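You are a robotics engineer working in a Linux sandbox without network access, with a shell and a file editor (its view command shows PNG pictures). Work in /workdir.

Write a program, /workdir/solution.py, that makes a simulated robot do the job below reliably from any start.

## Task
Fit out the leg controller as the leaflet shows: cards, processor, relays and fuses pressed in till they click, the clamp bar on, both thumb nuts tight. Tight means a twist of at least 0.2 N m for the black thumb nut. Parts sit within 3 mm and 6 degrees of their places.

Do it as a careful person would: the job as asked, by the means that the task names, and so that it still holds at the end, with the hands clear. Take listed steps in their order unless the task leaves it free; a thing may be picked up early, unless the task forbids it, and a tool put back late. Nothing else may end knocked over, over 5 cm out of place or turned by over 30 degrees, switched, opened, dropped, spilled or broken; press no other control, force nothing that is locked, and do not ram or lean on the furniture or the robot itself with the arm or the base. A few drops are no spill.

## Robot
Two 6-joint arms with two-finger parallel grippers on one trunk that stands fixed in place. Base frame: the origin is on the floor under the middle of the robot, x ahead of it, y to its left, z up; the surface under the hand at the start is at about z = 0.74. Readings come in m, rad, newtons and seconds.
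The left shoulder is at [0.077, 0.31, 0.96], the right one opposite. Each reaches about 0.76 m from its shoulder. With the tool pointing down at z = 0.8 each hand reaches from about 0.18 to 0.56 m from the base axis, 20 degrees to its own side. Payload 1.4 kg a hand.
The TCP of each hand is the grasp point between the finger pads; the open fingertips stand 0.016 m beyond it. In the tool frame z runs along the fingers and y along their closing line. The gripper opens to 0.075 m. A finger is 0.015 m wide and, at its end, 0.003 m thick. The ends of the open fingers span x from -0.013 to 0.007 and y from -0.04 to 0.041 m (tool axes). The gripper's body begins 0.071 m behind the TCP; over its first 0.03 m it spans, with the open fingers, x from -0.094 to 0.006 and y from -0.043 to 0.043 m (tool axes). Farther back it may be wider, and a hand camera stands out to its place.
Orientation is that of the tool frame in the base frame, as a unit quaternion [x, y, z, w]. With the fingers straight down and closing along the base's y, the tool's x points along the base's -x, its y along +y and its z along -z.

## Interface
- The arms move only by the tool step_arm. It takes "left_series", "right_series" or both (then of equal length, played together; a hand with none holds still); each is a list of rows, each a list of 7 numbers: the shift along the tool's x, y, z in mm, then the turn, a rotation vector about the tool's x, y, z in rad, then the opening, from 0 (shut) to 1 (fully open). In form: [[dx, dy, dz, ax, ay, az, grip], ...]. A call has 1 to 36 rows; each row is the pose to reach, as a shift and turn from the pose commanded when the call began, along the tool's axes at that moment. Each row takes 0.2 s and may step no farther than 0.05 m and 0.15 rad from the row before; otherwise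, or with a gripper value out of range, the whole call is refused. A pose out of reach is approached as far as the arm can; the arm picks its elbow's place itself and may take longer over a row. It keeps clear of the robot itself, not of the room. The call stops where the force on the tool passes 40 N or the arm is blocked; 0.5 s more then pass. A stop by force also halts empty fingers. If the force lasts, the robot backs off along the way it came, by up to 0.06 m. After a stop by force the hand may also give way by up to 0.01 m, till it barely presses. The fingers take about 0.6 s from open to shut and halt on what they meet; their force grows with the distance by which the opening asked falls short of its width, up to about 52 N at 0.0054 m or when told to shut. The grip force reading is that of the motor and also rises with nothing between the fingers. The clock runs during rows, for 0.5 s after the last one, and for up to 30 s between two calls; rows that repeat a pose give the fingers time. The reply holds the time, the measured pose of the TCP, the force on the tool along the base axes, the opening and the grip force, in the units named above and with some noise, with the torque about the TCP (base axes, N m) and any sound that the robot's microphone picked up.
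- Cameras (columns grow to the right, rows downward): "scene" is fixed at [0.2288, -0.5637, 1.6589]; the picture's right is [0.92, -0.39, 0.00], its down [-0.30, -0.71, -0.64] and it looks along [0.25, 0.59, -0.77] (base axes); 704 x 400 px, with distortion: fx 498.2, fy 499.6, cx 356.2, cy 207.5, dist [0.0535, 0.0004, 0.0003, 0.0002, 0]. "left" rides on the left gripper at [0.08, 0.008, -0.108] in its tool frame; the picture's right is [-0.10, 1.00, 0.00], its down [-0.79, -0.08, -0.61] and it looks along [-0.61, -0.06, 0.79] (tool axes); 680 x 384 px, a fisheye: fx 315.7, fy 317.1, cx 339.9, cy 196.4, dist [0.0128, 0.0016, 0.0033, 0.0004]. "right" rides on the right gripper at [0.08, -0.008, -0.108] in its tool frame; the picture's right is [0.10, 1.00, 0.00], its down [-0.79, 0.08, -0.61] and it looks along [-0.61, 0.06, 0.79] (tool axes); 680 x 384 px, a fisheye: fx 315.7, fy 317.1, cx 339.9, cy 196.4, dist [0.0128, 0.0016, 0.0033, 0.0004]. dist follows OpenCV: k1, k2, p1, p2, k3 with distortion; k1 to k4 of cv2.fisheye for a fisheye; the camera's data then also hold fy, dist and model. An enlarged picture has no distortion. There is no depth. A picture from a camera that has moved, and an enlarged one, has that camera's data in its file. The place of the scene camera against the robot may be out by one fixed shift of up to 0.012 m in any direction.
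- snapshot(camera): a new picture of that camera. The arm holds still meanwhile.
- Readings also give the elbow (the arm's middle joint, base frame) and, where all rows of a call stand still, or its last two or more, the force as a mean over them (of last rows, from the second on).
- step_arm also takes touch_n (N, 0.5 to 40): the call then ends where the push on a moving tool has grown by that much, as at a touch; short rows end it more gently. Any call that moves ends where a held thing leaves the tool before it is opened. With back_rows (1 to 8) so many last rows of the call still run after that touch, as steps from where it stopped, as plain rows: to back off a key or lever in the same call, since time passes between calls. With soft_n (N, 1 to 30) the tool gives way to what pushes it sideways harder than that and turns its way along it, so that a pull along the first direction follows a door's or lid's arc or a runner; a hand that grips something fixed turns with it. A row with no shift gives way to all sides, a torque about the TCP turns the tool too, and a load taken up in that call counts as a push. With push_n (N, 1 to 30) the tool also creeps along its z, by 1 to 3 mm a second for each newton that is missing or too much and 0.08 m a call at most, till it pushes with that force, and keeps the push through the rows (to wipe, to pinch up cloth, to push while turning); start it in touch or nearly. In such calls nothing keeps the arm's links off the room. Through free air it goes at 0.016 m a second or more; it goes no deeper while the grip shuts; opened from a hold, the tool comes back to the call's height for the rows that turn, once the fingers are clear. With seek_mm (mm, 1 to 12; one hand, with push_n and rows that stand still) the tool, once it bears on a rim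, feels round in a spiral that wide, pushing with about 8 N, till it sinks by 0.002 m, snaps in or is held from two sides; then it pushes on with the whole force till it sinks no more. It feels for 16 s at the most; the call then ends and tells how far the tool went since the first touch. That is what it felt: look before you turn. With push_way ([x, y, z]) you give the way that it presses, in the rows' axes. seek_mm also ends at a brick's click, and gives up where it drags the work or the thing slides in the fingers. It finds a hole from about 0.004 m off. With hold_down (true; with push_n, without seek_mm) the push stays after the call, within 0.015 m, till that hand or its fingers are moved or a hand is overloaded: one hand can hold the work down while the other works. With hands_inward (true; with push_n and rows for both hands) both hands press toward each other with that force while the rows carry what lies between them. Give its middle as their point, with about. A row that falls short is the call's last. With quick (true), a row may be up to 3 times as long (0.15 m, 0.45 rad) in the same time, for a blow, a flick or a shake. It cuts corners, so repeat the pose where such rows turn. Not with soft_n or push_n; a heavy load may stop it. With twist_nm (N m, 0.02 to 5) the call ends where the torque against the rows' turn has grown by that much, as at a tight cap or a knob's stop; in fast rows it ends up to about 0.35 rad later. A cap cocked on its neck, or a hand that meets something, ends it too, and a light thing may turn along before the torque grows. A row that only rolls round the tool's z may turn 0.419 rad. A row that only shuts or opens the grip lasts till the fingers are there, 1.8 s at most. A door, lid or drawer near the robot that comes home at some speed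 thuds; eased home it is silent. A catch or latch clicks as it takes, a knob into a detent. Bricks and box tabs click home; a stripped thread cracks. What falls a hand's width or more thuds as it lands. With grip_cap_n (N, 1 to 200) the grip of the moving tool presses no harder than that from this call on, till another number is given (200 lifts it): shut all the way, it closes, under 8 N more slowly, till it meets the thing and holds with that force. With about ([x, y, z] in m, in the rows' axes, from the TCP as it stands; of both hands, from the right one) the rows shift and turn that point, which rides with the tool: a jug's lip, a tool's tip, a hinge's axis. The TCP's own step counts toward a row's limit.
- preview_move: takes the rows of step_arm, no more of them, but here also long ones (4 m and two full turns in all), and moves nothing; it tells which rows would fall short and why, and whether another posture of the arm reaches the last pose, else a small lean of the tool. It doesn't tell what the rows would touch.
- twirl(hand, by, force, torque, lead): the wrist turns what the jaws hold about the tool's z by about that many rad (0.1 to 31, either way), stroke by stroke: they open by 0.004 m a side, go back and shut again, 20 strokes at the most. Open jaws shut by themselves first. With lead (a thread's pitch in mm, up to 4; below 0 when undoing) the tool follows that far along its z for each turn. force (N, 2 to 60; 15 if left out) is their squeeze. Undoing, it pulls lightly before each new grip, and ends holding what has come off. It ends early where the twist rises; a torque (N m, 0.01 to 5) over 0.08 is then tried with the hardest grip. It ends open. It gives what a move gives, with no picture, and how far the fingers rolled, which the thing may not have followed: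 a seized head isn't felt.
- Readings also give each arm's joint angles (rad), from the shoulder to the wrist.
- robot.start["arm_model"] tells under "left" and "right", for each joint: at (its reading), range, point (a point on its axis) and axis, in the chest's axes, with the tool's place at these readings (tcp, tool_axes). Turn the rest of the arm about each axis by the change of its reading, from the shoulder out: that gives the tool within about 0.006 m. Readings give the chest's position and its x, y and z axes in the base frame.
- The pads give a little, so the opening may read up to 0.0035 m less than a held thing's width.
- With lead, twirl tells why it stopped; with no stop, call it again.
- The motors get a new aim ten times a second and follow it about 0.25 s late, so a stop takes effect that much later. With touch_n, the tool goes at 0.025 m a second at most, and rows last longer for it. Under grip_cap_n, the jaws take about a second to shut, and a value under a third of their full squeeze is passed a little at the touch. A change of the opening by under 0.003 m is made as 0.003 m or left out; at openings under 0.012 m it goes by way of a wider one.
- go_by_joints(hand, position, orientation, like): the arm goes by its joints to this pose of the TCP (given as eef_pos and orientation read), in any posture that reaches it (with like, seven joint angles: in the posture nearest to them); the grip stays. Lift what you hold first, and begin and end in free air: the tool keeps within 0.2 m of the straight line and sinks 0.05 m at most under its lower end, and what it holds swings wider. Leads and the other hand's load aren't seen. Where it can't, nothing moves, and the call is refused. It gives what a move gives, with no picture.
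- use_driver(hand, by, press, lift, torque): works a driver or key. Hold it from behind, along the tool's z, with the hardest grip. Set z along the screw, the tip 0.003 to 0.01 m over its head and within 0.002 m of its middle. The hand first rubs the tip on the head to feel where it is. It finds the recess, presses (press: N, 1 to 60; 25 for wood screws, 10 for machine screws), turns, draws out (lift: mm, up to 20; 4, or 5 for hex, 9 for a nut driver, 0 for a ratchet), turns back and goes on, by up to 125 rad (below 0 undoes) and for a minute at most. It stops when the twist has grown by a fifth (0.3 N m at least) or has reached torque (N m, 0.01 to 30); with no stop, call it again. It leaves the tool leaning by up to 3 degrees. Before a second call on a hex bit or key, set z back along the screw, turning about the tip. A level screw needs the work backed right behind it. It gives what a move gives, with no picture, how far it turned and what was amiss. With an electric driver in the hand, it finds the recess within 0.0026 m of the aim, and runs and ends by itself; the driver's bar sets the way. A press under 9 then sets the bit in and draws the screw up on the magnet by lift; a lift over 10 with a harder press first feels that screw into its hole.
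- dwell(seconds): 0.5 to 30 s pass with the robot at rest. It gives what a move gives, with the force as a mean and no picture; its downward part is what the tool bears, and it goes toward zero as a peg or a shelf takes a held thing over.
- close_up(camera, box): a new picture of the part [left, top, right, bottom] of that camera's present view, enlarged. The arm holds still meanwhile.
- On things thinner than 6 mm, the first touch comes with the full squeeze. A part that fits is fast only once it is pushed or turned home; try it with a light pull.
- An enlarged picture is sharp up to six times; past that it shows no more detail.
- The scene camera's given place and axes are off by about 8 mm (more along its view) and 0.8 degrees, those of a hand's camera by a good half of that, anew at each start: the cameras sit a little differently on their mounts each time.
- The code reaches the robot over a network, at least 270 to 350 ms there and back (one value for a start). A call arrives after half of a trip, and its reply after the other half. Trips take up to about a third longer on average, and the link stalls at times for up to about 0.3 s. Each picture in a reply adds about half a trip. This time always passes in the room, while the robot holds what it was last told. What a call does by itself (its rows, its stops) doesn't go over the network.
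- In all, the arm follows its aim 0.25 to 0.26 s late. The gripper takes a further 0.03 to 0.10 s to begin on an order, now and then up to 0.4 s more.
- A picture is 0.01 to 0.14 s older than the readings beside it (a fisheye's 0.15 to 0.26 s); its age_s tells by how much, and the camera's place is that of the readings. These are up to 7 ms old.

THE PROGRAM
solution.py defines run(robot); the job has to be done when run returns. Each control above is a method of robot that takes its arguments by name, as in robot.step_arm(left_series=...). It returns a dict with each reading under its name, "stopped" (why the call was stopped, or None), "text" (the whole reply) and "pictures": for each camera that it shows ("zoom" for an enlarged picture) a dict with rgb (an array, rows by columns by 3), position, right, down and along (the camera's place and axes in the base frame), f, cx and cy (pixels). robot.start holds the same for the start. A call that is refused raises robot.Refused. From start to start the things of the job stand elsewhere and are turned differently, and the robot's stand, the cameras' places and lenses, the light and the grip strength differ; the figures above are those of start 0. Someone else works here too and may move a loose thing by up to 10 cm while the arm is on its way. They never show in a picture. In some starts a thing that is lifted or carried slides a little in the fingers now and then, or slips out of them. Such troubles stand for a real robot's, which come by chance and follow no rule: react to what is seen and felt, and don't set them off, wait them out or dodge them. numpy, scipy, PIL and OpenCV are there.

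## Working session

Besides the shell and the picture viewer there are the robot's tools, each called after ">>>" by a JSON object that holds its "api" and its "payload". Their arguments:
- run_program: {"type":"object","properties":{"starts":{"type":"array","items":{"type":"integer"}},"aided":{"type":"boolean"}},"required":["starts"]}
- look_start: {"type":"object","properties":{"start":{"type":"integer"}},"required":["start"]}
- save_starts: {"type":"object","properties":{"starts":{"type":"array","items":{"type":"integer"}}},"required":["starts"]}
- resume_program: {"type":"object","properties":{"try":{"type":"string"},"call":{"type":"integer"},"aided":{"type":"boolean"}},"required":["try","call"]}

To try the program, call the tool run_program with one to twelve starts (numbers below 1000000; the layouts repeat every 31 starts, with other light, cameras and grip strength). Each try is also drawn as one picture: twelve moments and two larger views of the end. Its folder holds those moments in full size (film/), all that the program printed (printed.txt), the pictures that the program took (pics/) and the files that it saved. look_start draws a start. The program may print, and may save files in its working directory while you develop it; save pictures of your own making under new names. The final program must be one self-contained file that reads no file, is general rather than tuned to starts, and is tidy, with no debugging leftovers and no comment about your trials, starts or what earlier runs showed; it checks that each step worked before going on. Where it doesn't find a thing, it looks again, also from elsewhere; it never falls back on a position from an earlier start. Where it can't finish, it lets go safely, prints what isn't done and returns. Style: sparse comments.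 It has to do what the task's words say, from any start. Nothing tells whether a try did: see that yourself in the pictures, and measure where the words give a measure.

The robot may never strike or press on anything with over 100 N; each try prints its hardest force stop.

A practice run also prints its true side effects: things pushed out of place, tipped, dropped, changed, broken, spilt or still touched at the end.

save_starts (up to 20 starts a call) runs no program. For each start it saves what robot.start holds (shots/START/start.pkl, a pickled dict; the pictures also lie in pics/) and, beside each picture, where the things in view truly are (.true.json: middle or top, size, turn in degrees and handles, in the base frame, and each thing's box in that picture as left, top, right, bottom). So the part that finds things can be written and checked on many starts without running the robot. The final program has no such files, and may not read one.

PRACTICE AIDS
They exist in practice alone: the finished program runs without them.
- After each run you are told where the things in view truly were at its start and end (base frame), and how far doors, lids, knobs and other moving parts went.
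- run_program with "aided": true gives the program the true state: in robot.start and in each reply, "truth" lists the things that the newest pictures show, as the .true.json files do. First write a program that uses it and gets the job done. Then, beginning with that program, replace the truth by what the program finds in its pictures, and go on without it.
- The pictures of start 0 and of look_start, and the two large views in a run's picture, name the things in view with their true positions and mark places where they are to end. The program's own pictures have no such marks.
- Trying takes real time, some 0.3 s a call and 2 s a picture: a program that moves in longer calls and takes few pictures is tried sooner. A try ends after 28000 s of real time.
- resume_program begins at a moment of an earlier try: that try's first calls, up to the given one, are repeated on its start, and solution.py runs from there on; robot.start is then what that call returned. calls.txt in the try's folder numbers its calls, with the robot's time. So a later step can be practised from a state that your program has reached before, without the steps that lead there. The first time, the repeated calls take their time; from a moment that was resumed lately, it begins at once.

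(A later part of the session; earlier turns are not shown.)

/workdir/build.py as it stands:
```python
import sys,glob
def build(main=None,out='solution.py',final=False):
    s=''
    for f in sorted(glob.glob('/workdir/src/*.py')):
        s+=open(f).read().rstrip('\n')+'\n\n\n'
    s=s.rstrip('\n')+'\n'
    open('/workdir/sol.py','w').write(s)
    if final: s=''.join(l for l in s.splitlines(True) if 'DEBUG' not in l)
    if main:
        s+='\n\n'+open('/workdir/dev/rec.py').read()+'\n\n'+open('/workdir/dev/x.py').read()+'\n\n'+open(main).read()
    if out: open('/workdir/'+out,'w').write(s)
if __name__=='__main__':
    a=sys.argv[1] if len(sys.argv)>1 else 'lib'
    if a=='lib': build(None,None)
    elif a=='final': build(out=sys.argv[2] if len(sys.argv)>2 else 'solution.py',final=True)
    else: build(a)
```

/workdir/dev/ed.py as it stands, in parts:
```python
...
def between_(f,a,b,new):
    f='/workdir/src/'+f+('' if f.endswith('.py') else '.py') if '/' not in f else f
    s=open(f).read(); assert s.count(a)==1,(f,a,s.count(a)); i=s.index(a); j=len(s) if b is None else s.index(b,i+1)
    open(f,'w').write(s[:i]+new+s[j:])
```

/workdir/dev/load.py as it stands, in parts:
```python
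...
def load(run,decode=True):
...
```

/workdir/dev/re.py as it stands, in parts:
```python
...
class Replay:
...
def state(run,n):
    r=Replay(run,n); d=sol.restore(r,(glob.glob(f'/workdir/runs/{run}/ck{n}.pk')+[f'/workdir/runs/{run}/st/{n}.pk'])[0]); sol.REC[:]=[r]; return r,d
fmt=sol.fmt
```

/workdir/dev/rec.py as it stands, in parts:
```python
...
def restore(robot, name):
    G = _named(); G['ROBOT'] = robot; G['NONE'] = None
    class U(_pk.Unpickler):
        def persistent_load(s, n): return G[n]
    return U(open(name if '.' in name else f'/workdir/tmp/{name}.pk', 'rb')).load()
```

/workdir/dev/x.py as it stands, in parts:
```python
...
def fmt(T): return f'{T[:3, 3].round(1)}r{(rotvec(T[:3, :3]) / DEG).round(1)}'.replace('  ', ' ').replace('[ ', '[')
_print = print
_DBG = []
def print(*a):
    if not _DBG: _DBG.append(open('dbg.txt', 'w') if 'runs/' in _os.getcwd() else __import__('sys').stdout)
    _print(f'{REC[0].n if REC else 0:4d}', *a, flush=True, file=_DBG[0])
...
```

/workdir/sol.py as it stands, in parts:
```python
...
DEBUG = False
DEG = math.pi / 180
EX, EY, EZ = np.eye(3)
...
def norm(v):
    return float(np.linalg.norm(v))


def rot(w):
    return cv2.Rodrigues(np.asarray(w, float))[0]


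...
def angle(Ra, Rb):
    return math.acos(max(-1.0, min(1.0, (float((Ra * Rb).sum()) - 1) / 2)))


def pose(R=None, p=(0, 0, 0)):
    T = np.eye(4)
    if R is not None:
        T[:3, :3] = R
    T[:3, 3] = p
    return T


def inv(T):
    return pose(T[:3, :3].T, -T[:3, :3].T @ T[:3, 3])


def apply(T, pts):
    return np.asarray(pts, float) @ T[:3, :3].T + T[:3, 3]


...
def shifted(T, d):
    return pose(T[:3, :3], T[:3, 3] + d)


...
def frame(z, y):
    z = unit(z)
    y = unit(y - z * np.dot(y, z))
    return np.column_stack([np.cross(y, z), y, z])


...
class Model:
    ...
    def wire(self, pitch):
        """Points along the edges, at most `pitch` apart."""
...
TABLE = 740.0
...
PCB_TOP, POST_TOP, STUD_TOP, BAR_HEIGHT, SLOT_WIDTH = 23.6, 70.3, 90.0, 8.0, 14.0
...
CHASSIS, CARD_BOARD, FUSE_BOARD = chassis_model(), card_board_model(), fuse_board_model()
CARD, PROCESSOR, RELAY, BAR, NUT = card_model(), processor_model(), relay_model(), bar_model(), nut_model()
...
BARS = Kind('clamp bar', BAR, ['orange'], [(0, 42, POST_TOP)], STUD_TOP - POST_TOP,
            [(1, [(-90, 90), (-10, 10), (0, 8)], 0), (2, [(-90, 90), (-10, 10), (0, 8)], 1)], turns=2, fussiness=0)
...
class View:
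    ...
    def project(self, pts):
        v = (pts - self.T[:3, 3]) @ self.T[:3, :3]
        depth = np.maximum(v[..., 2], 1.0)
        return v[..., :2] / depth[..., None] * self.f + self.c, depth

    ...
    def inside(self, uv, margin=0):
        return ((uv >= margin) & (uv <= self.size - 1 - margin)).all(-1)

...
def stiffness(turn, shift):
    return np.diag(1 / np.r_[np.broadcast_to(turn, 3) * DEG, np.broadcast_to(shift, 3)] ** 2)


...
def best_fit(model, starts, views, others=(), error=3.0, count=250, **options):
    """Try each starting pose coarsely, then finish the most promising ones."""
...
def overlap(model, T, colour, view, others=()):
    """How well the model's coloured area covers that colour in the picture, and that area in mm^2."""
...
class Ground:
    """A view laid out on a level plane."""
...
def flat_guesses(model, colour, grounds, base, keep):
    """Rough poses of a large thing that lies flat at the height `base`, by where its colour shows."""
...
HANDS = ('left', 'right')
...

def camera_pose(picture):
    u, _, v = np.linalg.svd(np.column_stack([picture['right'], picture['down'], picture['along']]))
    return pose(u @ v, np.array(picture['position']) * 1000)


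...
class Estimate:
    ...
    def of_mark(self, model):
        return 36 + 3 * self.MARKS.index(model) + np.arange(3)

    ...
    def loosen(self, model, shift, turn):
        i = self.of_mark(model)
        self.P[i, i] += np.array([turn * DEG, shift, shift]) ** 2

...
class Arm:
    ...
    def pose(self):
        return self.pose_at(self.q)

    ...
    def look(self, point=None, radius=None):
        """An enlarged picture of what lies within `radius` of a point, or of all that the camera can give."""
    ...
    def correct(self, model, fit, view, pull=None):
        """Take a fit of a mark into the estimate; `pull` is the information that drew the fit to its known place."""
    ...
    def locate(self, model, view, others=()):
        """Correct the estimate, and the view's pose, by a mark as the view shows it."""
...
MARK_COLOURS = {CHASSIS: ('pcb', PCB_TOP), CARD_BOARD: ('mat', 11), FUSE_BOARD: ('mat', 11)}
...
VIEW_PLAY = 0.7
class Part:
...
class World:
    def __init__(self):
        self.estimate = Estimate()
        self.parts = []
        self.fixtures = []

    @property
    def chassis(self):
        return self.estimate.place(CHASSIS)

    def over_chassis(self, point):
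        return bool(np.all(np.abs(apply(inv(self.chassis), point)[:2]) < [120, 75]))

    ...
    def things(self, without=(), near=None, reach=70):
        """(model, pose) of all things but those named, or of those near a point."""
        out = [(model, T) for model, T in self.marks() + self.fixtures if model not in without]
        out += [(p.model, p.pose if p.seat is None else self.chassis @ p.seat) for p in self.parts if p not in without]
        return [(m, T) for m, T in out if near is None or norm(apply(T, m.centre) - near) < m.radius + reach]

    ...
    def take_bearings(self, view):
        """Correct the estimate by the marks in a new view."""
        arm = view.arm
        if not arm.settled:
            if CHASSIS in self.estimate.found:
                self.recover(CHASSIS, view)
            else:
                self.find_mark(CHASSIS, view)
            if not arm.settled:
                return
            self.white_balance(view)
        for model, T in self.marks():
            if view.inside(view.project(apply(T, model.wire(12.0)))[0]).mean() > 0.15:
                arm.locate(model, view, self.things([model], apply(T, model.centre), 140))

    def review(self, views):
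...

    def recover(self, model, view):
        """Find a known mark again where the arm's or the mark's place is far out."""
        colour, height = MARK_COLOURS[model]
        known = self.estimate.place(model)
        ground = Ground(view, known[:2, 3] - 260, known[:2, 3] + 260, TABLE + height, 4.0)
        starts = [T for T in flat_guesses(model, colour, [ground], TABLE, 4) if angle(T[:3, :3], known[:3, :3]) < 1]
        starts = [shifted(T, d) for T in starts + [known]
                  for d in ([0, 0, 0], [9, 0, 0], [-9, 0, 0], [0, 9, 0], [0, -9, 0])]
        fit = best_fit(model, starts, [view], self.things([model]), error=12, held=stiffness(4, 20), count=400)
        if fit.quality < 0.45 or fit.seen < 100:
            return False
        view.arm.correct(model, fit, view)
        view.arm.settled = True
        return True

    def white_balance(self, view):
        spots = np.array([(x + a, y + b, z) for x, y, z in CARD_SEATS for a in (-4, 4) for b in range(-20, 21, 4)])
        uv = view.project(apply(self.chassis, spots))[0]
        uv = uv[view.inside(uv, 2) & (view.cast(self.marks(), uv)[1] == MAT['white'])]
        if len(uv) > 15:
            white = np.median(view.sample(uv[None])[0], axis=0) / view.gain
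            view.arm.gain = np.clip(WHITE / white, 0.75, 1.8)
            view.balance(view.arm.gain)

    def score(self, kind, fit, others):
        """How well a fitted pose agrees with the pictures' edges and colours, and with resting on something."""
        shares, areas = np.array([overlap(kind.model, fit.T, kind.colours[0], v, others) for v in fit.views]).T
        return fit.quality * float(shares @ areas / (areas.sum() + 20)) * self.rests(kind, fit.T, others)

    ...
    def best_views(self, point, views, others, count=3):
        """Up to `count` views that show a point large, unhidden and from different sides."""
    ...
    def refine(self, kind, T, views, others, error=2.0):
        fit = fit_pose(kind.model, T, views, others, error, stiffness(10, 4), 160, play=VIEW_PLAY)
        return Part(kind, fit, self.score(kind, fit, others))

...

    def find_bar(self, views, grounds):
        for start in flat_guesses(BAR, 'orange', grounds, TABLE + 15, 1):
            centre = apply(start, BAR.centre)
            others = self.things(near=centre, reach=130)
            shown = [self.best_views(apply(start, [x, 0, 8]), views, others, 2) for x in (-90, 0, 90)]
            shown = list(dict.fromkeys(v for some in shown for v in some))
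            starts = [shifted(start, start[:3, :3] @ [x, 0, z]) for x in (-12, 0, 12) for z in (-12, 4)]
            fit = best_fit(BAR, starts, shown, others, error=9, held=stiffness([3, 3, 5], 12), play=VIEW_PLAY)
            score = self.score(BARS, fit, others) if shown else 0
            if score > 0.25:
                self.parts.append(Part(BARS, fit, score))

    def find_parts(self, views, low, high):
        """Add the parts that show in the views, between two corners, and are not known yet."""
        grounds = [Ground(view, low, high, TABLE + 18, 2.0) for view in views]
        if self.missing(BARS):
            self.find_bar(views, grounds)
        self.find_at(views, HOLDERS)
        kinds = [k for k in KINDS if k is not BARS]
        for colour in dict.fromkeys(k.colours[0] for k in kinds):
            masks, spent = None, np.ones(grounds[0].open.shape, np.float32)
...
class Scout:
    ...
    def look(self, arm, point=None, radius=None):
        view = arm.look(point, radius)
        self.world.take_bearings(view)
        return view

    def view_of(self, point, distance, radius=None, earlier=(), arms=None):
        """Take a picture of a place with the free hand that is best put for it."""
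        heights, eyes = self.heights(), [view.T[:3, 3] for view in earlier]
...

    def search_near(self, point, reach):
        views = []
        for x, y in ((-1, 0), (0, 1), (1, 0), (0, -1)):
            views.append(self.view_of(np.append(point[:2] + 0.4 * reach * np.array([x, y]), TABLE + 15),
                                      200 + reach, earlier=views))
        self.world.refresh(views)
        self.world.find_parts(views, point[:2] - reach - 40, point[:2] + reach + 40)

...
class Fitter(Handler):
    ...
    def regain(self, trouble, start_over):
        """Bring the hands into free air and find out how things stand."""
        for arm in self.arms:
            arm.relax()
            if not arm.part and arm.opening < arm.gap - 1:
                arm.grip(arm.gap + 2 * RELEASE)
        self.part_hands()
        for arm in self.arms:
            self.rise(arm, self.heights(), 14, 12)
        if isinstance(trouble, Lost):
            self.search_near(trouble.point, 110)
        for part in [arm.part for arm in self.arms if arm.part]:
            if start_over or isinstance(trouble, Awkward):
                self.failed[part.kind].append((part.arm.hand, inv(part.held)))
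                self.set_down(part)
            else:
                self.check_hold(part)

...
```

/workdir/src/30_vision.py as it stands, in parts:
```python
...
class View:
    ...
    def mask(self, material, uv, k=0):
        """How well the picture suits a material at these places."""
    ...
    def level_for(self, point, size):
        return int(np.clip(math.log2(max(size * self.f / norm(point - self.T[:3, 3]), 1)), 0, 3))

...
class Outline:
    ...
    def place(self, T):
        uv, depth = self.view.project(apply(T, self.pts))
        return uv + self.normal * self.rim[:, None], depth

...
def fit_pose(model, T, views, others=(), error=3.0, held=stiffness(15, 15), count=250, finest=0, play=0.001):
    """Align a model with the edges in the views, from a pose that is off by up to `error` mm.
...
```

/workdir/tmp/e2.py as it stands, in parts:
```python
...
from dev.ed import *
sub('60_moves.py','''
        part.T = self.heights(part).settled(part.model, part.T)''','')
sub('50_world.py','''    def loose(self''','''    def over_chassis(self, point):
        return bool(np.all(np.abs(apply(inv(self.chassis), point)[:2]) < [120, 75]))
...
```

```bash
cd /workdir && cat > dev/c1.py <<'EOF'
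from dev.re import *
import sys,time,copy
sol.DEBUG=False
rng=np.random.default_rng(int(sys.argv[1]))
for run in sys.argv[2:]:
    L=[e for e in load(run,False) if e[1]!='note']
    ns=sorted(int(f.split('/')[-1][:-3]) for f in glob.glob(f'/workdir/runs/{run}/st/*.pk'))
    R=Replay(run,0)
    for n in ns[30::5]:
        out=[]
        for pert in (0,1):
            R.n=n; F=sol.restore(R,f'/workdir/runs/{run}/st/{n}.pk')['F']; w=F.world
            arm=F.arms[HANDS.index(L[n+1][2]['camera'])]
            true=w.chassis.copy()
            if pert:
                a=rng.uniform(0,7); d=rng.uniform(20,90); dx=np.r_[rng.uniform(-15,15)*DEG,d*np.cos(a),d*np.sin(a)]
                w.estimate.x[w.estimate.of_mark(CHASSIS)]+=dx
            view=arm.look()
            ray=view.T[:3,2]; 
            share=view.inside(view.project(apply(w.chassis,CHASSIS.wire(12.0)))[0]).mean()
            if not pert and share<0.15: break
            fit=arm.locate(CHASSIS,view,w.things([CHASSIS],apply(w.chassis,CHASSIS.centre),140))
            out.append(f'sh {share:.2f} q {fit.quality:.2f} seen {fit.seen:4.0f} ov {overlap(CHASSIS,fit.T,"pcb",view,w.things([CHASSIS]))[0]:.2f}')
            if pert:
                t=time.time()
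                colour,height=MARK_COLOURS[CHASSIS]; known=w.chassis
                ground=Ground(view,known[:2,3]-260,known[:2,3]+260,TABLE+height,4.0)
                starts=[T for T in flat_guesses(CHASSIS,colour,[ground],TABLE,4) if angle(T[:3,:3],known[:3,:3])<1]
                starts=[shifted(T,d) for T in starts+[known] for d in ([0,0,0],[9,0,0],[-9,0,0],[0,9,0],[0,-9,0])]
                f=best_fit(CHASSIS,starts,[view],[],error=12,held=stiffness(4,20),count=400)
                out.append(f'd {d:.0f} -> q {f.quality:.2f} seen {f.seen:4.0f} err {norm(f.T[:3,3]-true[:3,3]):.0f} t {time.time()-t:.1f}')
        if out: print(run[4:],n,'held' if arm.part else '    ',round(view.T[2,3]-TABLE),' | '.join(out),flush=True)
EOF
export OMP_NUM_THREADS=1 OPENBLAS_NUM_THREADS=1; (python3 -m dev.c1 1 065_start51 065_start66 > tmp/c1a.txt 2>&1 & python3 -m dev.c1 2 065_start70 065_start88 > tmp/c1b.txt 2>&1; wait); cat tmp/c1a.txt tmp/c1b.txt | cut -c1-150 | head -110
```

```text
start51 150 held 113 sh 0.45 q 0.70 seen  382 ov 0.80 | sh 0.78 q 0.06 seen  588 ov 0.32 | d 87 -> q 0.08 seen  504 err 81 t 0.2
start51 199 held 266 sh 0.87 q 0.62 seen  495 ov 0.63 | sh 0.92 q 0.03 seen  569 ov 0.36 | d 42 -> q 0.53 seen  491 err 1 t 0.3
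start51 240      322 sh 0.97 q 0.30 seen  609 ov 0.30 | sh 1.00 q 0.08 seen  657 ov 0.25 | d 49 -> q 0.25 seen  587 err 1 t 0.2
start51 267 held 219 sh 0.92 q 0.63 seen  598 ov 0.67 | sh 0.68 q 0.03 seen  517 ov 0.29 | d 73 -> q 0.53 seen  579 err 1 t 0.3
start51 285      147 sh 1.00 q 0.61 seen  255 ov 0.75 | sh 1.00 q 0.10 seen  233 ov 0.08 | d 75 -> q 0.17 seen  195 err 82 t 0.1
start51 332 held 262 sh 0.41 q 0.65 seen  348 ov 0.74 | sh 0.50 q 0.15 seen  388 ov 0.39 | d 29 -> q 0.53 seen  360 err 3 t 0.2
start51 354 held 194 sh 0.58 q 0.68 seen  388 ov 0.88 | sh 0.55 q 0.06 seen  337 ov 0.24 | d 38 -> q 0.48 seen  468 err 1 t 0.2
start51 388 held 181 sh 0.59 q 0.59 seen  379 ov 0.83 | sh 0.64 q 0.03 seen  419 ov 0.21 | d 54 -> q 0.41 seen  462 err 0 t 0.2
start51 422 held 177 sh 0.59 q 0.62 seen  371 ov 0.85 | sh 0.36 q 0.12 seen  401 ov 0.24 | d 71 -> q 0.43 seen  448 err 1 t 0.2
start51 468 held 174 sh 0.97 q 0.73 seen  297 ov 0.78 | sh 0.90 q 0.05 seen  266 ov 0.52 | d 31 -> q 0.40 seen  465 err 4 t 0.3
start51 511      257 sh 0.99 q 0.73 seen  421 ov 0.77 | sh 1.00 q 0.19 seen  510 ov 0.36 | d 28 -> q 0.53 seen  493 err 2 t 0.3
start51 541 held 210 sh 0.88 q 0.62 seen  391 ov 0.64 | sh 0.83 q 0.03 seen  416 ov 0.24 | d 63 -> q 0.42 seen  489 err 1 t 0.2
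start51 560      120 sh 0.65 q 0.49 seen  101 ov 0.74 | sh 0.71 q 0.02 seen   80 ov 0.04 | d 57 -> q 0.08 seen  205 err 58 t 0.1
start51 630      158 sh 0.99 q 0.50 seen  380 ov 0.35 | sh 1.00 q 0.06 seen  308 ov 0.15 | d 65 -> q 0.08 seen  426 err 71 t 0.1
start51 654      256 sh 0.78 q 0.51 seen  235 ov 0.75 | sh 0.84 q 0.07 seen  193 ov 0.34 | d 38 -> q 0.26 seen  387 err 1 t 0.3
start51 704 held 255 sh 0.87 q 0.46 seen  258 ov 0.58 | sh 0.75 q 0.04 seen  167 ov 0.19 | d 56 -> q 0.05 seen  187 err 47 t 0.2
start51 725      274 sh 0.76 q 0.41 seen  247 ov 0.79 | sh 0.66 q 0.06 seen  343 ov 0.26 | d 77 -> q 0.24 seen  403 err 3 t 0.3
start51 756 held 115 sh 0.40 q 0.53 seen  233 ov 0.78 | sh 0.46 q 0.03 seen  361 ov 0.40 | d 33 -> q 0.11 seen  460 err 41 t 0.2
start51 782 held 134 sh 1.00 q 0.43 seen  258 ov 0.32 | sh 1.00 q 0.13 seen  320 ov 0.10 | d 26 -> q 0.21 seen  320 err 8 t 0.1
start51 805      347 sh 1.00 q 0.55 seen  334 ov 0.56 | sh 0.82 q 0.18 seen  366 ov 0.39 | d 81 -> q 0.27 seen  576 err 2 t 0.3
start51 846      260 sh 0.26 q 0.28 seen  208 ov 0.67 | sh 0.26 q 0.07 seen  227 ov 0.44 | d 20 -> q 0.11 seen  519 err 25 t 0.2
start51 913      207 sh 0.45 q 0.32 seen  202 ov 0.77 | sh 0.29 q 0.03 seen  205 ov 0.11 | d 78 -> q 0.13 seen  481 err 1 t 0.2
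start51 1034 held 188 sh 0.31 q 0.58 seen  203 ov 0.59 | sh 0.15 q 0.13 seen  284 ov 0.47 | d 65 -> q 0.13 seen  334 err 52 t 0.2
start51 1058      230 sh 0.18 q 0.54 seen  243 ov 0.87 | sh 0.21 q 0.31 seen  249 ov 0.17 | d 31 -> q 0.24 seen  439 err 30 t 0.2
start51 1132      157 sh 0.74 q 0.46 seen  205 ov 0.80 | sh 0.88 q 0.13 seen  310 ov 0.34 | d 50 -> q 0.11 seen  503 err 37 t 0.2
start51 1232      155 sh 0.73 q 0.47 seen  215 ov 0.81 | sh 0.93 q 0.04 seen  362 ov 0.25 | d 67 -> q 0.03 seen  497 err 73 t 0.2
start66 121 held 177 sh 0.67 q 0.73 seen  609 ov 0.83 | sh 0.89 q 0.04 seen  618 ov 0.30 | d 82 -> q 0.69 seen  515 err 1 t 0.4
start66 164      142 sh 0.66 q 0.72 seen  520 ov 0.59 | sh 0.43 q 0.05 seen  507 ov 0.26 | d 74 -> q 0.66 seen  453 err 4 t 0.2
start66 195      210 sh 0.23 q 0.70 seen  385 ov 0.57 | sh 0.18 q 0.43 seen  236 ov 0.40 | d 24 -> q 0.27 seen  218 err 47 t 0.2
start66 263 held 137 sh 0.49 q 0.63 seen  306 ov 0.90 | sh 0.50 q 0.04 seen  497 ov 0.41 | d 46 -> q 0.49 seen  330 err 1 t 0.3
start66 302 held 111 sh 0.74 q 0.74 seen  315 ov 0.69 | sh 0.61 q 0.23 seen  388 ov 0.61 | d 33 -> q 0.11 seen  467 err 34 t 0.2
start66 400 held 110 sh 0.99 q 0.64 seen  299 ov 0.50 | sh 0.91 q 0.14 seen  232 ov 0.30 | d 38 -> q 0.12 seen  318 err 38 t 0.2
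start66 427      159 sh 0.78 q 0.42 seen  127 ov 0.80 | sh 0.56 q 0.05 seen  154 ov 0.06 | d 64 -> q 0.06 seen  195 err 45 t 0.2
start66 495 held 120 sh 0.47 q 0.62 seen  257 ov 0.36 | sh 0.21 q 0.23 seen  198 ov 0.28 | d 66 -> q 0.29 seen  223 err 123 t 0.2
start66 516 held 188 sh 0.89 q 0.66 seen  421 ov 0.75 | sh 0.96 q 0.05 seen  258 ov 0.23 | d 64 -> q 0.49 seen  466 err 0 t 0.3
start66 541      96 sh 1.00 q 0.60 seen  194 ov 0.56 | sh 1.00 q 0.05 seen  122 ov 0.12 | d 58 -> q 0.15 seen  200 err 70 t 0.1
start66 637 held 177 sh 0.71 q 0.66 seen  322 ov 0.65 | sh 0.84 q 0.02 seen  296 ov 0.16 | d 37 -> q 0.38 seen  455 err 1 t 0.2
start66 661 held 199 sh 0.56 q 0.03 seen   23 ov 0.00 | sh 0.62 q 0.04 seen   65 ov 0.00 | d 38 -> q 0.05 seen   54 err 39 t 0.2
start66 682      329 sh 1.00 q 0.45 seen  304 ov 0.64 | sh 1.00 q 0.07 seen  331 ov 0.39 | d 29 -> q 0.23 seen  534 err 1 t 0.3
start66 724      234 sh 0.30 q 0.52 seen  253 ov 0.77 | sh 0.10 q 0.32 seen  134 ov 0.17 | d 67 -> q 0.19 seen  494 err 19 t 0.3
start66 794      173 sh 0.32 q 0.62 seen  206 ov 0.67 | sh 0.02 q 0.25 seen  103 ov 0.00 | d 79 -> q 0.31 seen  137 err 100 t 0.4
start66 876      122 sh 0.69 q 0.55 seen  161 ov 0.25 | sh 0.92 q 0.05 seen  223 ov 0.09 | d 51 -> q 0.12 seen  247 err 55 t 0.1
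start66 905 held 73 sh 0.90 q 0.55 seen  194 ov 0.72 | sh 0.96 q 0.05 seen  228 ov 0.20 | d 34 -> q 0.17 seen  308 err 24 t 0.2
start66 940      142 sh 0.37 q 0.65 seen  197 ov 0.83 | sh 0.24 q 0.06 seen  279 ov 0.21 | d 42 -> q 0.10 seen  336 err 65 t 0.2
start66 1040      138 sh 0.37 q 0.66 seen  189 ov 0.86 | sh 0.59 q 0.05 seen  423 ov 0.29 | d 74 -> q 0.08 seen  460 err 86 t 0.2
start70 93 held 163 sh 0.84 q 0.75 seen  470 ov 0.74 | sh 0.65 q 0.02 seen  404 ov 0.32 | d 41 -> q 0.57 seen  510 err 2 t 0.3
start70 144 held 153 sh 0.73 q 0.81 seen  390 ov 0.76 | sh 0.71 q 0.04 seen  304 ov 0.35 | d 62 -> q 0.52 seen  513 err 1 t 0.3
start70 167 held 147 sh 0.52 q 0.62 seen  393 ov 0.67 | sh 0.61 q 0.60 seen  286 ov 0.64 | d 24 -> q 0.62 seen  315 err 3 t 0.2
start70 187 held 156 sh 0.87 q 0.61 seen  462 ov 0.65 | sh 0.68 q 0.03 seen  372 ov 0.22 | d 59 -> q 0.46 seen  500 err 4 t 0.3
start70 230      193 sh 0.19 q 0.72 seen   60 ov 0.67 | sh 0.11 q 0.02 seen   65 ov 0.19 | d 67 -> q 0.34 seen  111 err 24 t 0.2
start70 287      235 sh 0.66 q 0.52 seen  379 ov 0.51 | sh 0.37 q 0.08 seen  448 ov 0.25 | d 88 -> q 0.42 seen  418 err 4 t 0.3
start70 354 held 180 sh 0.59 q 0.64 seen  400 ov 0.62 | sh 0.70 q 0.11 seen  415 ov 0.42 | d 33 -> q 0.43 seen  511 err 1 t 0.2
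start70 379 held 115 sh 0.31 q 0.78 seen  282 ov 0.69 | sh 0.04 q 0.07 seen   30 ov 0.00 | d 82 -> q 0.09 seen   11 err 82 t 0.2
start70 400 held 212 sh 0.99 q 0.69 seen  314 ov 0.69 | sh 0.91 q 0.01 seen  350 ov 0.05 | d 85 -> q 0.45 seen  408 err 3 t 0.3
start70 425      205 sh 0.19 q 0.48 seen  381 ov 0.59 | sh 0.30 q 0.04 seen  348 ov 0.30 | d 28 -> q 0.45 seen  322 err 14 t 0.2
start70 446      266 sh 0.92 q 0.69 seen  379 ov 0.79 | sh 0.64 q 0.02 seen  181 ov 0.11 | d 82 -> q 0.48 seen  455 err 1 t 0.3
start70 498 held 99 sh 0.53 q 0.45 seen  181 ov 0.69 | sh 0.48 q 0.03 seen  204 ov 0.12 | d 65 -> q 0.09 seen  366 err 71 t 0.2
start70 596 held 148 sh 0.56 q 0.61 seen  253 ov 0.82 | sh 0.38 q 0.04 seen  568 ov 0.09 | d 62 -> q 0.29 seen  473 err 1 t 0.2
start70 621      297 sh 1.00 q 0.60 seen  210 ov 0.32 | sh 0.98 q 0.04 seen  212 ov 0.11 | d 82 -> q 0.07 seen  181 err 94 t 0.1
start70 632      303 sh 0.33 q 0.71 seen  296 ov 0.79 | sh 0.27 q 0.11 seen  311 ov 0.32 | d 55 -> q 0.48 seen  388 err 4 t 0.2
start70 660 held 126 sh 0.54 q 0.59 seen  234 ov 0.59 | sh 0.35 q 0.19 seen  334 ov 0.26 | d 57 -> q 0.28 seen  251 err 68 t 0.2
start70 682 held 160 sh 0.47 q 0.68 seen  335 ov 0.55 | sh 0.52 q 0.08 seen  318 ov 0.20 | d 23 -> q 0.41 seen  522 err 4 t 0.2
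start70 779 held 220 sh 0.89 q 0.60 seen  213 ov 0.76 | sh 0.62 q 0.05 seen  211 ov 0.32 | d 83 -> q 0.22 seen  547 err 3 t 0.2
start70 820 held 251 sh 1.00 q 0.75 seen  220 ov 0.78 | sh 0.83 q 0.12 seen  289 ov 0.18 | d 88 -> q 0.29 seen  470 err 2 t 0.2
start70 841      263 sh 0.24 q 0.29 seen  148 ov 0.27 | sh 0.20 q 0.03 seen  218 ov 0.18 | d 49 -> q 0.06 seen  287 err 69 t 0.2
start70 910      216 sh 0.84 q 0.77 seen  224 ov 0.76 | sh 0.88 q 0.11 seen  275 ov 0.15 | d 33 -> q 0.10 seen  446 err 17 t 0.2
start70 990 held 100 sh 0.32 q 0.61 seen  104 ov 0.23 | sh 0.34 q 0.04 seen  151 ov 0.00 | d 21 -> q 0.12 seen  415 err 30 t 0.2
start70 1014      133 sh 0.72 q 0.69 seen  227 ov 0.87 | sh 0.89 q 0.03 seen  298 ov 0.11 | d 52 -> q 0.04 seen  492 err 63 t 0.2
start70 1116      117 sh 0.71 q 0.67 seen  253 ov 0.83 | sh 0.49 q 0.13 seen  217 ov 0.25 | d 55 -> q 0.11 seen  405 err 45 t 0.2
start70 1217      114 sh 0.72 q 0.67 seen  248 ov 0.86 | sh 0.68 q 0.05 seen  182 ov 0.18 | d 60 -> q 0.08 seen  421 err 53 t 0.2
start88 92 held 145 sh 0.52 q 0.75 seen  387 ov 0.82 | sh 0.18 q 0.07 seen  444 ov 0.17 | d 88 -> q 0.68 seen  346 err 2 t 0.4
start88 114      162 sh 0.15 q 0.65 seen  224 ov 0.64 | sh 0.04 q 0.21 seen   13 ov 0.00 | d 59 -> q 0.16 seen   62 err 61 t 0.1
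start88 141 held 134 sh 0.50 q 0.70 seen  383 ov 0.82 | sh 0.24 q 0.07 seen  594 ov 0.38 | d 85 -> q 0.60 seen  358 err 1 t 0.4
start88 164 held 194 sh 0.22 q 0.66 seen  500 ov 0.67 | sh 0.19 q 0.04 seen  502 ov 0.35 | d 41 -> q 0.66 seen  401 err 2 t 0.2
start88 183 held 159 sh 0.40 q 0.67 seen  362 ov 0.82 | sh 0.60 q 0.05 seen  420 ov 0.53 | d 28 -> q 0.50 seen  396 err 3 t 0.3
start88 209      128 sh 1.00 q 0.55 seen  224 ov 0.60 | sh 1.00 q 0.09 seen  194 ov 0.12 | d 51 -> q 0.19 seen  186 err 45 t 0.1
start88 235 held 107 sh 0.78 q 0.71 seen  310 ov 0.90 | sh 0.73 q 0.04 seen  311 ov 0.27 | d 47 -> q 0.37 seen  479 err 1 t 0.2
start88 260 held 181 sh 0.39 q 0.54 seen   29 ov 0.13 | sh 0.51 q 0.70 seen   12 ov 0.09 | d 20 -> q 0.03 seen   11 err 21 t 0.1
start88 281 held 183 sh 0.72 q 0.74 seen  446 ov 0.83 | sh 0.55 q 0.14 seen  373 ov 0.42 | d 51 -> q 0.55 seen  489 err 1 t 0.2
start88 313 held 153 sh 0.74 q 0.74 seen  400 ov 0.77 | sh 0.84 q 0.05 seen  480 ov 0.28 | d 40 -> q 0.53 seen  447 err 1 t 0.2
start88 360 held 147 sh 0.59 q 0.68 seen  345 ov 0.77 | sh 0.59 q 0.11 seen  319 ov 0.31 | d 24 -> q 0.42 seen  496 err 1 t 0.2
start88 387      146 sh 0.23 q 0.55 seen  338 ov 0.77 | sh 0.38 q 0.04 seen  239 ov 0.21 | d 74 -> q 0.03 seen  433 err 68 t 0.2
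start88 461 held 252 sh 0.43 q 0.68 seen  307 ov 0.77 | sh 0.25 q 0.05 seen  288 ov 0.14 | d 52 -> q 0.42 seen  420 err 2 t 0.2
start88 484 held 160 sh 0.90 q 0.70 seen  470 ov 0.67 | sh 1.00 q 0.10 seen  400 ov 0.26 | d 81 -> q 0.54 seen  498 err 2 t 0.2
start88 509      87 sh 0.27 q 0.47 seen  223 ov 0.35 | sh 0.35 q 0.13 seen  196 ov 0.00 | d 88 -> q 0.14 seen  229 err 82 t 0.2
start88 536 held 77 sh 0.81 q 0.60 seen  383 ov 0.48 | sh 0.93 q 0.08 seen  430 ov 0.09 | d 38 -> q 0.13 seen  466 err 35 t 0.2
start88 603 held 162 sh 0.44 q 0.71 seen  353 ov 0.73 | sh 0.54 q 0.02 seen  268 ov 0.22 | d 51 -> q 0.43 seen  509 err 1 t 0.2
start88 632      209 sh 0.68 q 0.27 seen   35 ov 0.54 | sh 0.61 q 0.02 seen   23 ov 0.00 | d 58 -> q 0.34 seen   38 err 41 t 0.1
start88 655 held 216 sh 0.76 q 0.57 seen  280 ov 0.34 | sh 0.38 q 0.07 seen  348 ov 0.08 | d 88 -> q 0.08 seen  508 err 102 t 0.2
start88 691 held 244 sh 0.98 q 0.63 seen  182 ov 0.70 | sh 1.00 q 0.50 seen  106 ov 0.74 | d 23 -> q 0.36 seen  270 err 1 t 0.2
start88 714      176 sh 0.25 q 0.62 seen  227 ov 0.67 | sh 0.06 q 0.28 seen   54 ov 0.00 | d 70 -> q 0.37 seen  458 err 1 t 0.3
start88 818      155 sh 0.28 q 0.68 seen  263 ov 0.60 | sh 0.15 q 0.08 seen  570 ov 0.22 | d 40 -> q 0.33 seen  469 err 1 t 0.3
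start88 917      274 sh 0.35 q 0.53 seen  237 ov 0.56 | sh 0.45 q 0.03 seen  344 ov 0.19 | d 83 -> q 0.07 seen  408 err 85 t 0.2
start88 971      137 sh 0.98 q 0.55 seen  223 ov 0.93 | sh 1.00 q 0.08 seen  197 ov 0.25 | d 38 -> q 0.07 seen  404 err 41 t 0.2
start88 1071      134 sh 0.98 q 0.51 seen  218 ov 0.91 | sh 0.99 q 0.05 seen  219 ov 0.22 | d 28 -> q 0.04 seen  443 err 24 t 0.2
```

```bash
cd /workdir && for d in runs/06[0-5]_start*; do [ -f $d/dbg.txt ] && awk -v d=${d##*/} '/pushed\?/ && $3<0.25 {print d, $0}' $d/dbg.txt | sed 's/  */ /g'; done | head -100; ls -d runs/06[0-5]_start* | wc -l; cat runs/06[0-5]_start*/dbg.txt | grep -c 'pushed?'
```

```text
065_start51 189 pushed? 0.16 0.15 [ 0.1 -0.1 -0.8]
065_start51 245 pushed? 0.1 0.1 [ 0.1 0.2 -0.3]
065_start61 523 pushed? 0.14 0.46 [-1. -1.6 -3.7]
065_start61 526 pushed? 0.14 0.59 [-0.2 -0.2 -0.8]
065_start72 439 pushed? 0.19 0.21 [ 0.1 1.1 -0.1]
065_start76 1061 pushed? 0.18 0.43 [-1.4 -1.4 1.3]
065_start76 1200 pushed? 0.24 0.44 [ 0.6 -0.1 0.8]
065_start89 918 pushed? 0.24 0.56 [ 3.4 -3.8 1.8]
17
147
```

```bash
cd /workdir && cat runs/0[3-6]*_start*/dbg.txt 2>/dev/null | grep TROUBLE | sed 's/^ *[0-9]* //; s/  */ /g' | cut -c1-70 | sort | uniq -c | sort -rn | head -40; grep -l "left the fingers" runs/0[3-6]*_start*/dbg.txt | wc -l;  grep -H "bar has left" runs/0*_start*/dbg.txt; awk '$2>1000 && $2<1800' runs/068_start320/calls.txt | awk '{printf "%s:%s:%s ", $1,$2,substr($4,1,4)}' | cut -c1-3000
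```

```text
     43 TROUBLE Trouble there is no place to lay the clamp bar 
     39 TROUBLE Trouble the right arm was stopped short 
     28 TROUBLE Trouble the orange fuse cannot be gripped 
     19 TROUBLE Trouble the fingers did not get round the green fuse 
     19 TROUBLE Trouble no processor was found
     19 TROUBLE Lost the thumb nut has left its stud 
     17 TROUBLE Trouble no green fuse was found 
     17 TROUBLE Awkward the yellow fuse is held awkwardly 
     15 TROUBLE Trouble the right arm has no free way 
     14 TROUBLE Trouble the yellow fuse cannot be gripped 
     14 TROUBLE Lost the thumb nut is not where it was 
     12 TROUBLE Trouble the motor card does not show as expected
     12 TROUBLE Trouble the left arm was stopped short 
     10 TROUBLE Awkward the clamp bar is held awkwardly 
      9 TROUBLE Trouble the green fuse does not find its slots 
      8 TROUBLE Trouble the fingers did not get round the thumb nut 
      7 TROUBLE Awkward the relay does not find its slots
      6 TROUBLE Trouble the thumb nut does not go onto its stud 
      6 TROUBLE Trouble the orange fuse does not find its slots 
      6 TROUBLE Trouble the left arm was stopped in row 16 (left hand): the he
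      6 TROUBLE Lost the motor card is not where it was
      6 TROUBLE Awkward the thumb nut is held awkwardly 
      6 TROUBLE Awkward the processor does not find its slots
      5 TROUBLE Trouble there is no place to lay the red fuse
      5 TROUBLE Trouble there is no place to lay the orange fuse
      5 TROUBLE Trouble the yellow fuse does not show as expected 
      5 TROUBLE Trouble the left arm was stopped in row 17 (left hand): the he
      5 TROUBLE Trouble the green fuse does not show as expected 
      5 TROUBLE Refused row 1 steps farther than a row can; nothing moved
      5 TROUBLE Lost the relay is not where it was 
      5 TROUBLE Awkward the red fuse does not find its slots
      5 TROUBLE Awkward the orange fuse is held awkwardly
      4 TROUBLE Trouble the yellow fuse does not find its slots 
      4 TROUBLE Trouble the thumb nut is not on its stud 
      4 TROUBLE Trouble the relay does not find its slots 
      4 TROUBLE Trouble the red fuse does not find its slots 
      4 TROUBLE Trouble the fingers do not lie flat on the yellow fuse 
      3 TROUBLE Trouble there is no place to lay the relay
      3 TROUBLE Trouble the thumb nut does not go onto its stud
      3 TROUBLE Trouble the relay is not home 
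3
runs/055_start12/dbg.txt: 775 TROUBLE Lost the clamp bar has left the fingers 
runs/055_start28/dbg.txt: 672 TROUBLE Lost the clamp bar has left the fingers 
477:1002.1:step 478:1005.1:step 479:1005.4:clos 480:1014.4:step 481:1016.0:step 482:1016.3:clos 483:1021.8:step 484:1022.1:clos 485:1023.9:step 486:1025.5:step 487:1027.5:step 488:1027.8:clos 489:1029.9:step 490:1031.5:step 491:1033.5:step 492:1034.7:step 493:1035.9:step 494:1037.1:step 495:1039.9:step 496:1044.8:step 497:1045.8:step 498:1046.1:clos 499:1050.9:step 500:1051.2:clos 501:1053.0:step 502:1055.0:step 503:1055.3:clos 504:1057.2:step 505:1059.2:step 506:1060.5:step 507:1062.0:step 508:1063.2:step 509:1064.8:step 510:1067.4:step 511:1069.3:step 512:1069.6:clos 513:1073.6:step 514:1078.2:step 515:1079.5:step 516:1080.6:step 517:1081.8:step 518:1084.4:step 519:1088.9:step 520:1093.4:step 521:1093.7:clos 522:1098.2:step 523:1098.5:clos 524:1105.5:step 525:1105.8:clos 526:1107.7:step 527:1110.1:step 528:1110.3:clos 529:1112.2:step 530:1113.8:step 531:1116.0:step 532:1117.2:step 533:1120.2:step 534:1123.2:step 535:1123.5:clos 536:1129.5:step 537:1129.8:clos 538:1135.4:step 539:1135.7:clos 540:1137.5:step 541:1139.1:step 542:1141.1:step 543:1141.4:clos 544:1143.5:step 545:1145.1:step 546:1147.1:step 547:1148.3:step 548:1149.5:step 549:1152.3:step 550:1157.7:step 551:1158.7:step 552:1159.0:clos 553:1163.6:step 554:1163.9:clos 555:1165.5:step 556:1167.3:step 557:1167.6:clos 558:1169.3:step 559:1171.3:step 560:1172.5:step 561:1174.3:step 562:1177.3:step 563:1179.7:step 564:1180.0:clos 565:1183.2:step 566:1200.3:step 567:1201.3:go_b 568:1201.6:clos 569:1203.0:step 570:1204.4:step 571:1206.0:step 572:1207.6:step 573:1209.2:step 574:1211.0:step 575:1211.3:clos 576:1213.2:step 577:1215.1:step 578:1216.8:step 579:1218.2:step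 580:1219.3:step 581:1220.8:step 582:1223.8:step 583:1226.0:step 584:1226.3:clos 585:1231.0:step 586:1236.0:step 587:1241.4:step 588:1242.7:step 589:1243.9:step 590:1245.4:step 591:1248.0:step 592:1252.9:step 593:1256.6:step 594:1256.9:clos 595:1262.2:step 596:1262.5:clos 597:1268.2:step 598:1268.5:clos 599:1270.4:step 600:1272.5:step 601:1272.8:clos 602:1274.6:step 603:1276.2:step 604:1278.4:step 605:1279.6:step 606:1280.8:step 607:1282.0:step 608:1285.0:step 609:1288.0:step 610:1288.3:clos 611:1292.5:step 612:1292.8:clos 613:1299.0:step 614:1299.2:clos 615:1301.1:step 616:1302.7:step 617:1304.7:step 618:1305.0:clos 619:1306.8:step 620:1308.4:step 621:1310.6:step 622:1311.8:step 623:1313.0:step 624:1315.8:step 625:1319.7:step 626:1320.7:step 627:1321.0:clos 628:1325.2:step 629:1325.5:clos 630:1327.2:step 631:1328.6:step 632:1330.3:step 633:1330.6:clos 634:1332.5:step 635:1334.5:step 636:1335.9:step 637:1337.3:step 638:1338.7:step 639:1341.9:step 640:1344.3:step 641:1344.6:clos 642:1349.8:step 643:1355.2:step 644:1361.2:step 645:1362.4:step 646:1363.6:step 647:1364.8:step 648:1367.4:step 649:1372.5:step 650:1377.2:step 651:1377.5:clos 652:1381.8:step 653:1382.1:clos 654:1389.2:step 655:1389.5:clos 656:1391.3:step 657:1393.5:step 658:1393.8:clos 659:1395.6:step 660:1397.2:step 661:1399.2:step 662:1400.4:step 663:1401.6:step 664:1402
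```

```bash
cd /workdir && cat > dev/e1.py <<'EOF'
from dev.ed import *
sub('40_arm','''def camera_pose(''','''class Shifted(Trouble):
    """The chassis is no longer in its known place."""


def camera_pose(''')
sub('50_world','''        self.fixtures = []

''','''        self.fixtures = []
        self.misses = 0    # views in a row that did not show the chassis in its known place

''')
sub('50_world','self.recover(CHASSIS, view)','self.recover(view)')
sub('50_world','''                arm.locate(model, view, self.things([model], apply(T, model.centre), 140))
''','''                fit = arm.locate(model, view, self.things([model], apply(T, model.centre), 140))
                if model is CHASSIS and fit.seen > 100:
                    self.misses = (self.misses + (fit.quality < 0.22)) * (fit.quality < 0.38)
''')
between_('50_world','    def recover(self','    def white_balance','''    def recover(self, view):
        """Find the chassis again where its place, or the arm's, is far out."""
        known, held = self.chassis, stiffness(4, 20)
        riders = [p for p in self.parts if not p.arm and self.over_chassis(p.centre)]
        others = self.things([CHASSIS, *riders])
        ground = Ground(view, known[:2, 3] - 260, known[:2, 3] + 260, TABLE + PCB_TOP, 4.0)
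        starts = [T for T in flat_guesses(CHASSIS, 'pcb', [ground], TABLE, 4) if angle(T[:3, :3], known[:3, :3]) < 1]
        starts = [shifted(T, d) for T in starts + [known]
                  for d in ([0, 0, 0], [9, 0, 0], [-9, 0, 0], [0, 9, 0], [0, -9, 0])]
        fit = best_fit(CHASSIS, starts, [view], others, error=12, held=held, count=400)
        if riders:
            others += [(p.model, fit.T @ (inv(known) @ p.T if p.seat is None else p.seat)) for p in riders]
            fit = fit_pose(CHASSIS, fit.T, [view], others, 3, held, 400)
        DEBUG and print('      recover', round(fit.quality, 2), round(fit.seen), fmt(inv(known) @ fit.T))
        if fit.quality < 0.45 or fit.seen < 100:
            return False
        if view.arm.settled:
            self.estimate.loosen(CHASSIS, 2 * norm((fit.T - known)[:3, 3]), 2 * angle(fit.T[:3, :3], known[:3, :3]) / DEG)
        view.arm.correct(CHASSIS, fit, view)
        view.arm.settled = True
        for part in riders:
            part.T = self.chassis @ inv(known) @ part.T
        return True

''')
between_('50_world','    def find_bar(self','    def find_parts','''    def find_bar(self, views, grounds):
        for start in flat_guesses(BAR, 'orange', grounds, TABLE + 15, 1):
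            centre = apply(start, BAR.centre)
            others = self.things(near=centre, reach=130)
            shown = [self.best_views(apply(start, [x, 0, 8]), views, others, 2) for x in (-90, 0, 90)]
            shown = list(dict.fromkeys(v for some in shown for v in some))
            starts = [shifted(start, start[:3, :3] @ [x, 0, z]) for x in (-12, 0, 12) for z in (-12, 4)]
            fit = best_fit(BAR, starts, shown, others, error=9, held=stiffness([3, 3, 5], 12), play=VIEW_PLAY)
            found = [Part(BARS, fit, self.score(BARS, fit, others) if shown else 0)]
            if found[0].score < 0.4:
                found += [self.refine(BARS, T, shown, others, 9) for T in bar_guesses(start, shown)]
            part = max(found, key=lambda p: p.score)
            DEBUG and print('   bar', np.round([p.score for p in found], 2), fmt(part.T))
            if part.score > 0.25:
                self.parts.append(part)

''')
open('/workdir/src/35_search.py','a').write('''

def bar_guesses(near, views):
    """Rough poses of a bar that may lie high or tilted, by where round the pose `near` most views show its colour."""
    pts = apply(near, np.mgrid[-160:161:5, -70:71:4, -15:80:4].reshape(3, -1).T.astype(float))
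    hits = chances = np.zeros(len(pts))
    for view in views:
        uv = view.project(pts[None])[0]
        hits = hits + (view.mask('orange', uv, view.level_for(near[:3, 3], 3)) * view.inside(uv))[0]
        chances = chances + view.inside(uv)[0]
    agree = hits / np.maximum(chances, 2)
    pts = pts[agree > max(0.75 * agree.max(), 0.3)]
    if len(pts) < 50:
        return []
    for reach in (np.inf, 25, 15):
        centre = pts.mean(0)
        along = np.linalg.svd(pts - centre, full_matrices=False)[2][0]
        pts = pts[np.linalg.norm(np.cross(pts - centre, along), axis=1) < reach]
    centre += along * np.percentile((pts - centre) @ along, [1, 99]).mean()
    flat = frame(EZ - along * along[2], np.cross(EZ, along))
    return [pose(flat @ rot(EX * a * DEG), centre + x * along) @ pose(None, -BAR.centre)
            for a in (0, -30, 30, 90) for x in (0, -12, 12)]
''')
sub('60_moves','''        self.world.take_bearings(view)
        return view
''','''        self.world.take_bearings(view)
        if self.world.misses > 1:
            raise Shifted('the chassis is not where it was')
        return view
''')
sub('60_moves','''    def search_near(self''','''    def find_chassis(self):
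        world, views = self.world, []
        for _ in range(6):
            world.misses = 0
            views.append(self.view_of(world.chassis[:3, 3], 350, earlier=views))
            if world.recover(views[-1]):
                break
        world.misses = 0

    def search_near(self''')
sub('70_job','''        if isinstance(trouble, Lost):
''','''        if self.world.misses > 1:
            self.find_chassis()
        if isinstance(trouble, Lost):
''')
EOF
python3 -m dev.e1 && python3 build.py && grep -n -A22 "    def mask(self, colour, uv\|    def mask(self, " src/30_vision.py | head -60; grep -n -A8 "def sample\|def inside\|def level_for" src/30_vision.py
```

```text
102:    def mask(self, material, uv, k=0):
103-        """How well the picture suits a material at these places."""
104-        rgb = self.sample(uv, k)
105-        fits = COLOURS[MAT[material]][colour_index(rgb)]
106-        if material == 'dark':
107-            return fits * step((rgb / self.gain).max(-1) / self.backdrop(material, uv), 0.78, 0.6)
108-        if material == 'green':
109-            return fits * step(np.ptp(rgb / self.gain, axis=-1) / self.backdrop(material, uv), 1.1, 1.45)
110-        return fits
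111-
112-    def level_for(self, point, size):
113-        return int(np.clip(math.log2(max(size * self.f / norm(point - self.T[:3, 3]), 1)), 0, 3))
114-
115-    def cast(self, things, uv):
116-        near = [(m, self.T @ T) for m, T in self.screens]
117-        return cast_all(list(things) + near, self.T[:3, 3], self.rays(uv))
118-
119-    def glancing(self, model, T, uv, depth, solid):
120-        return model.glancing(apply(inv(T), self.T[:3, 3]), self.rays(uv) @ T[:3, :3], depth, solid)
121-
122-
123-class Outline:
124-    """Points on the visible edges of a posed model, with the material on either side."""
78:    def inside(self, uv, margin=0):
79-        return ((uv >= margin) & (uv <= self.size - 1 - margin)).all(-1)
80-
81:    def sample(self, uv, k=0):
82-        m = (uv / 2 ** k).astype(np.float32)
83-        return cv2.remap(self.level(k), m[..., 0], m[..., 1], cv2.INTER_LINEAR,
84-                         borderMode=cv2.BORDER_REPLICATE) * self.gain
85-
86-    def backdrop(self, material, uv):
87-        """What a part has to stand out from: the brightness round a dark one, the board's green round a green one."""
88-        if material not in self.backdrops:
89-            small, scale = self.level(3), self.f / 8 / self.distance
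--
112:    def level_for(self, point, size):
113-        return int(np.clip(math.log2(max(size * self.f / norm(point - self.T[:3, 3]), 1)), 0, 3))
114-
115-    def cast(self, things, uv):
116-        near = [(m, self.T @ T) for m, T in self.screens]
117-        return cast_all(list(things) + near, self.T[:3, 3], self.rays(uv))
118-
119-    def glancing(self, model, T, uv, depth, solid):
120-        return model.glancing(apply(inv(T), self.T[:3, 3]), self.rays(uv) @ T[:3, :3], depth, solid)
```

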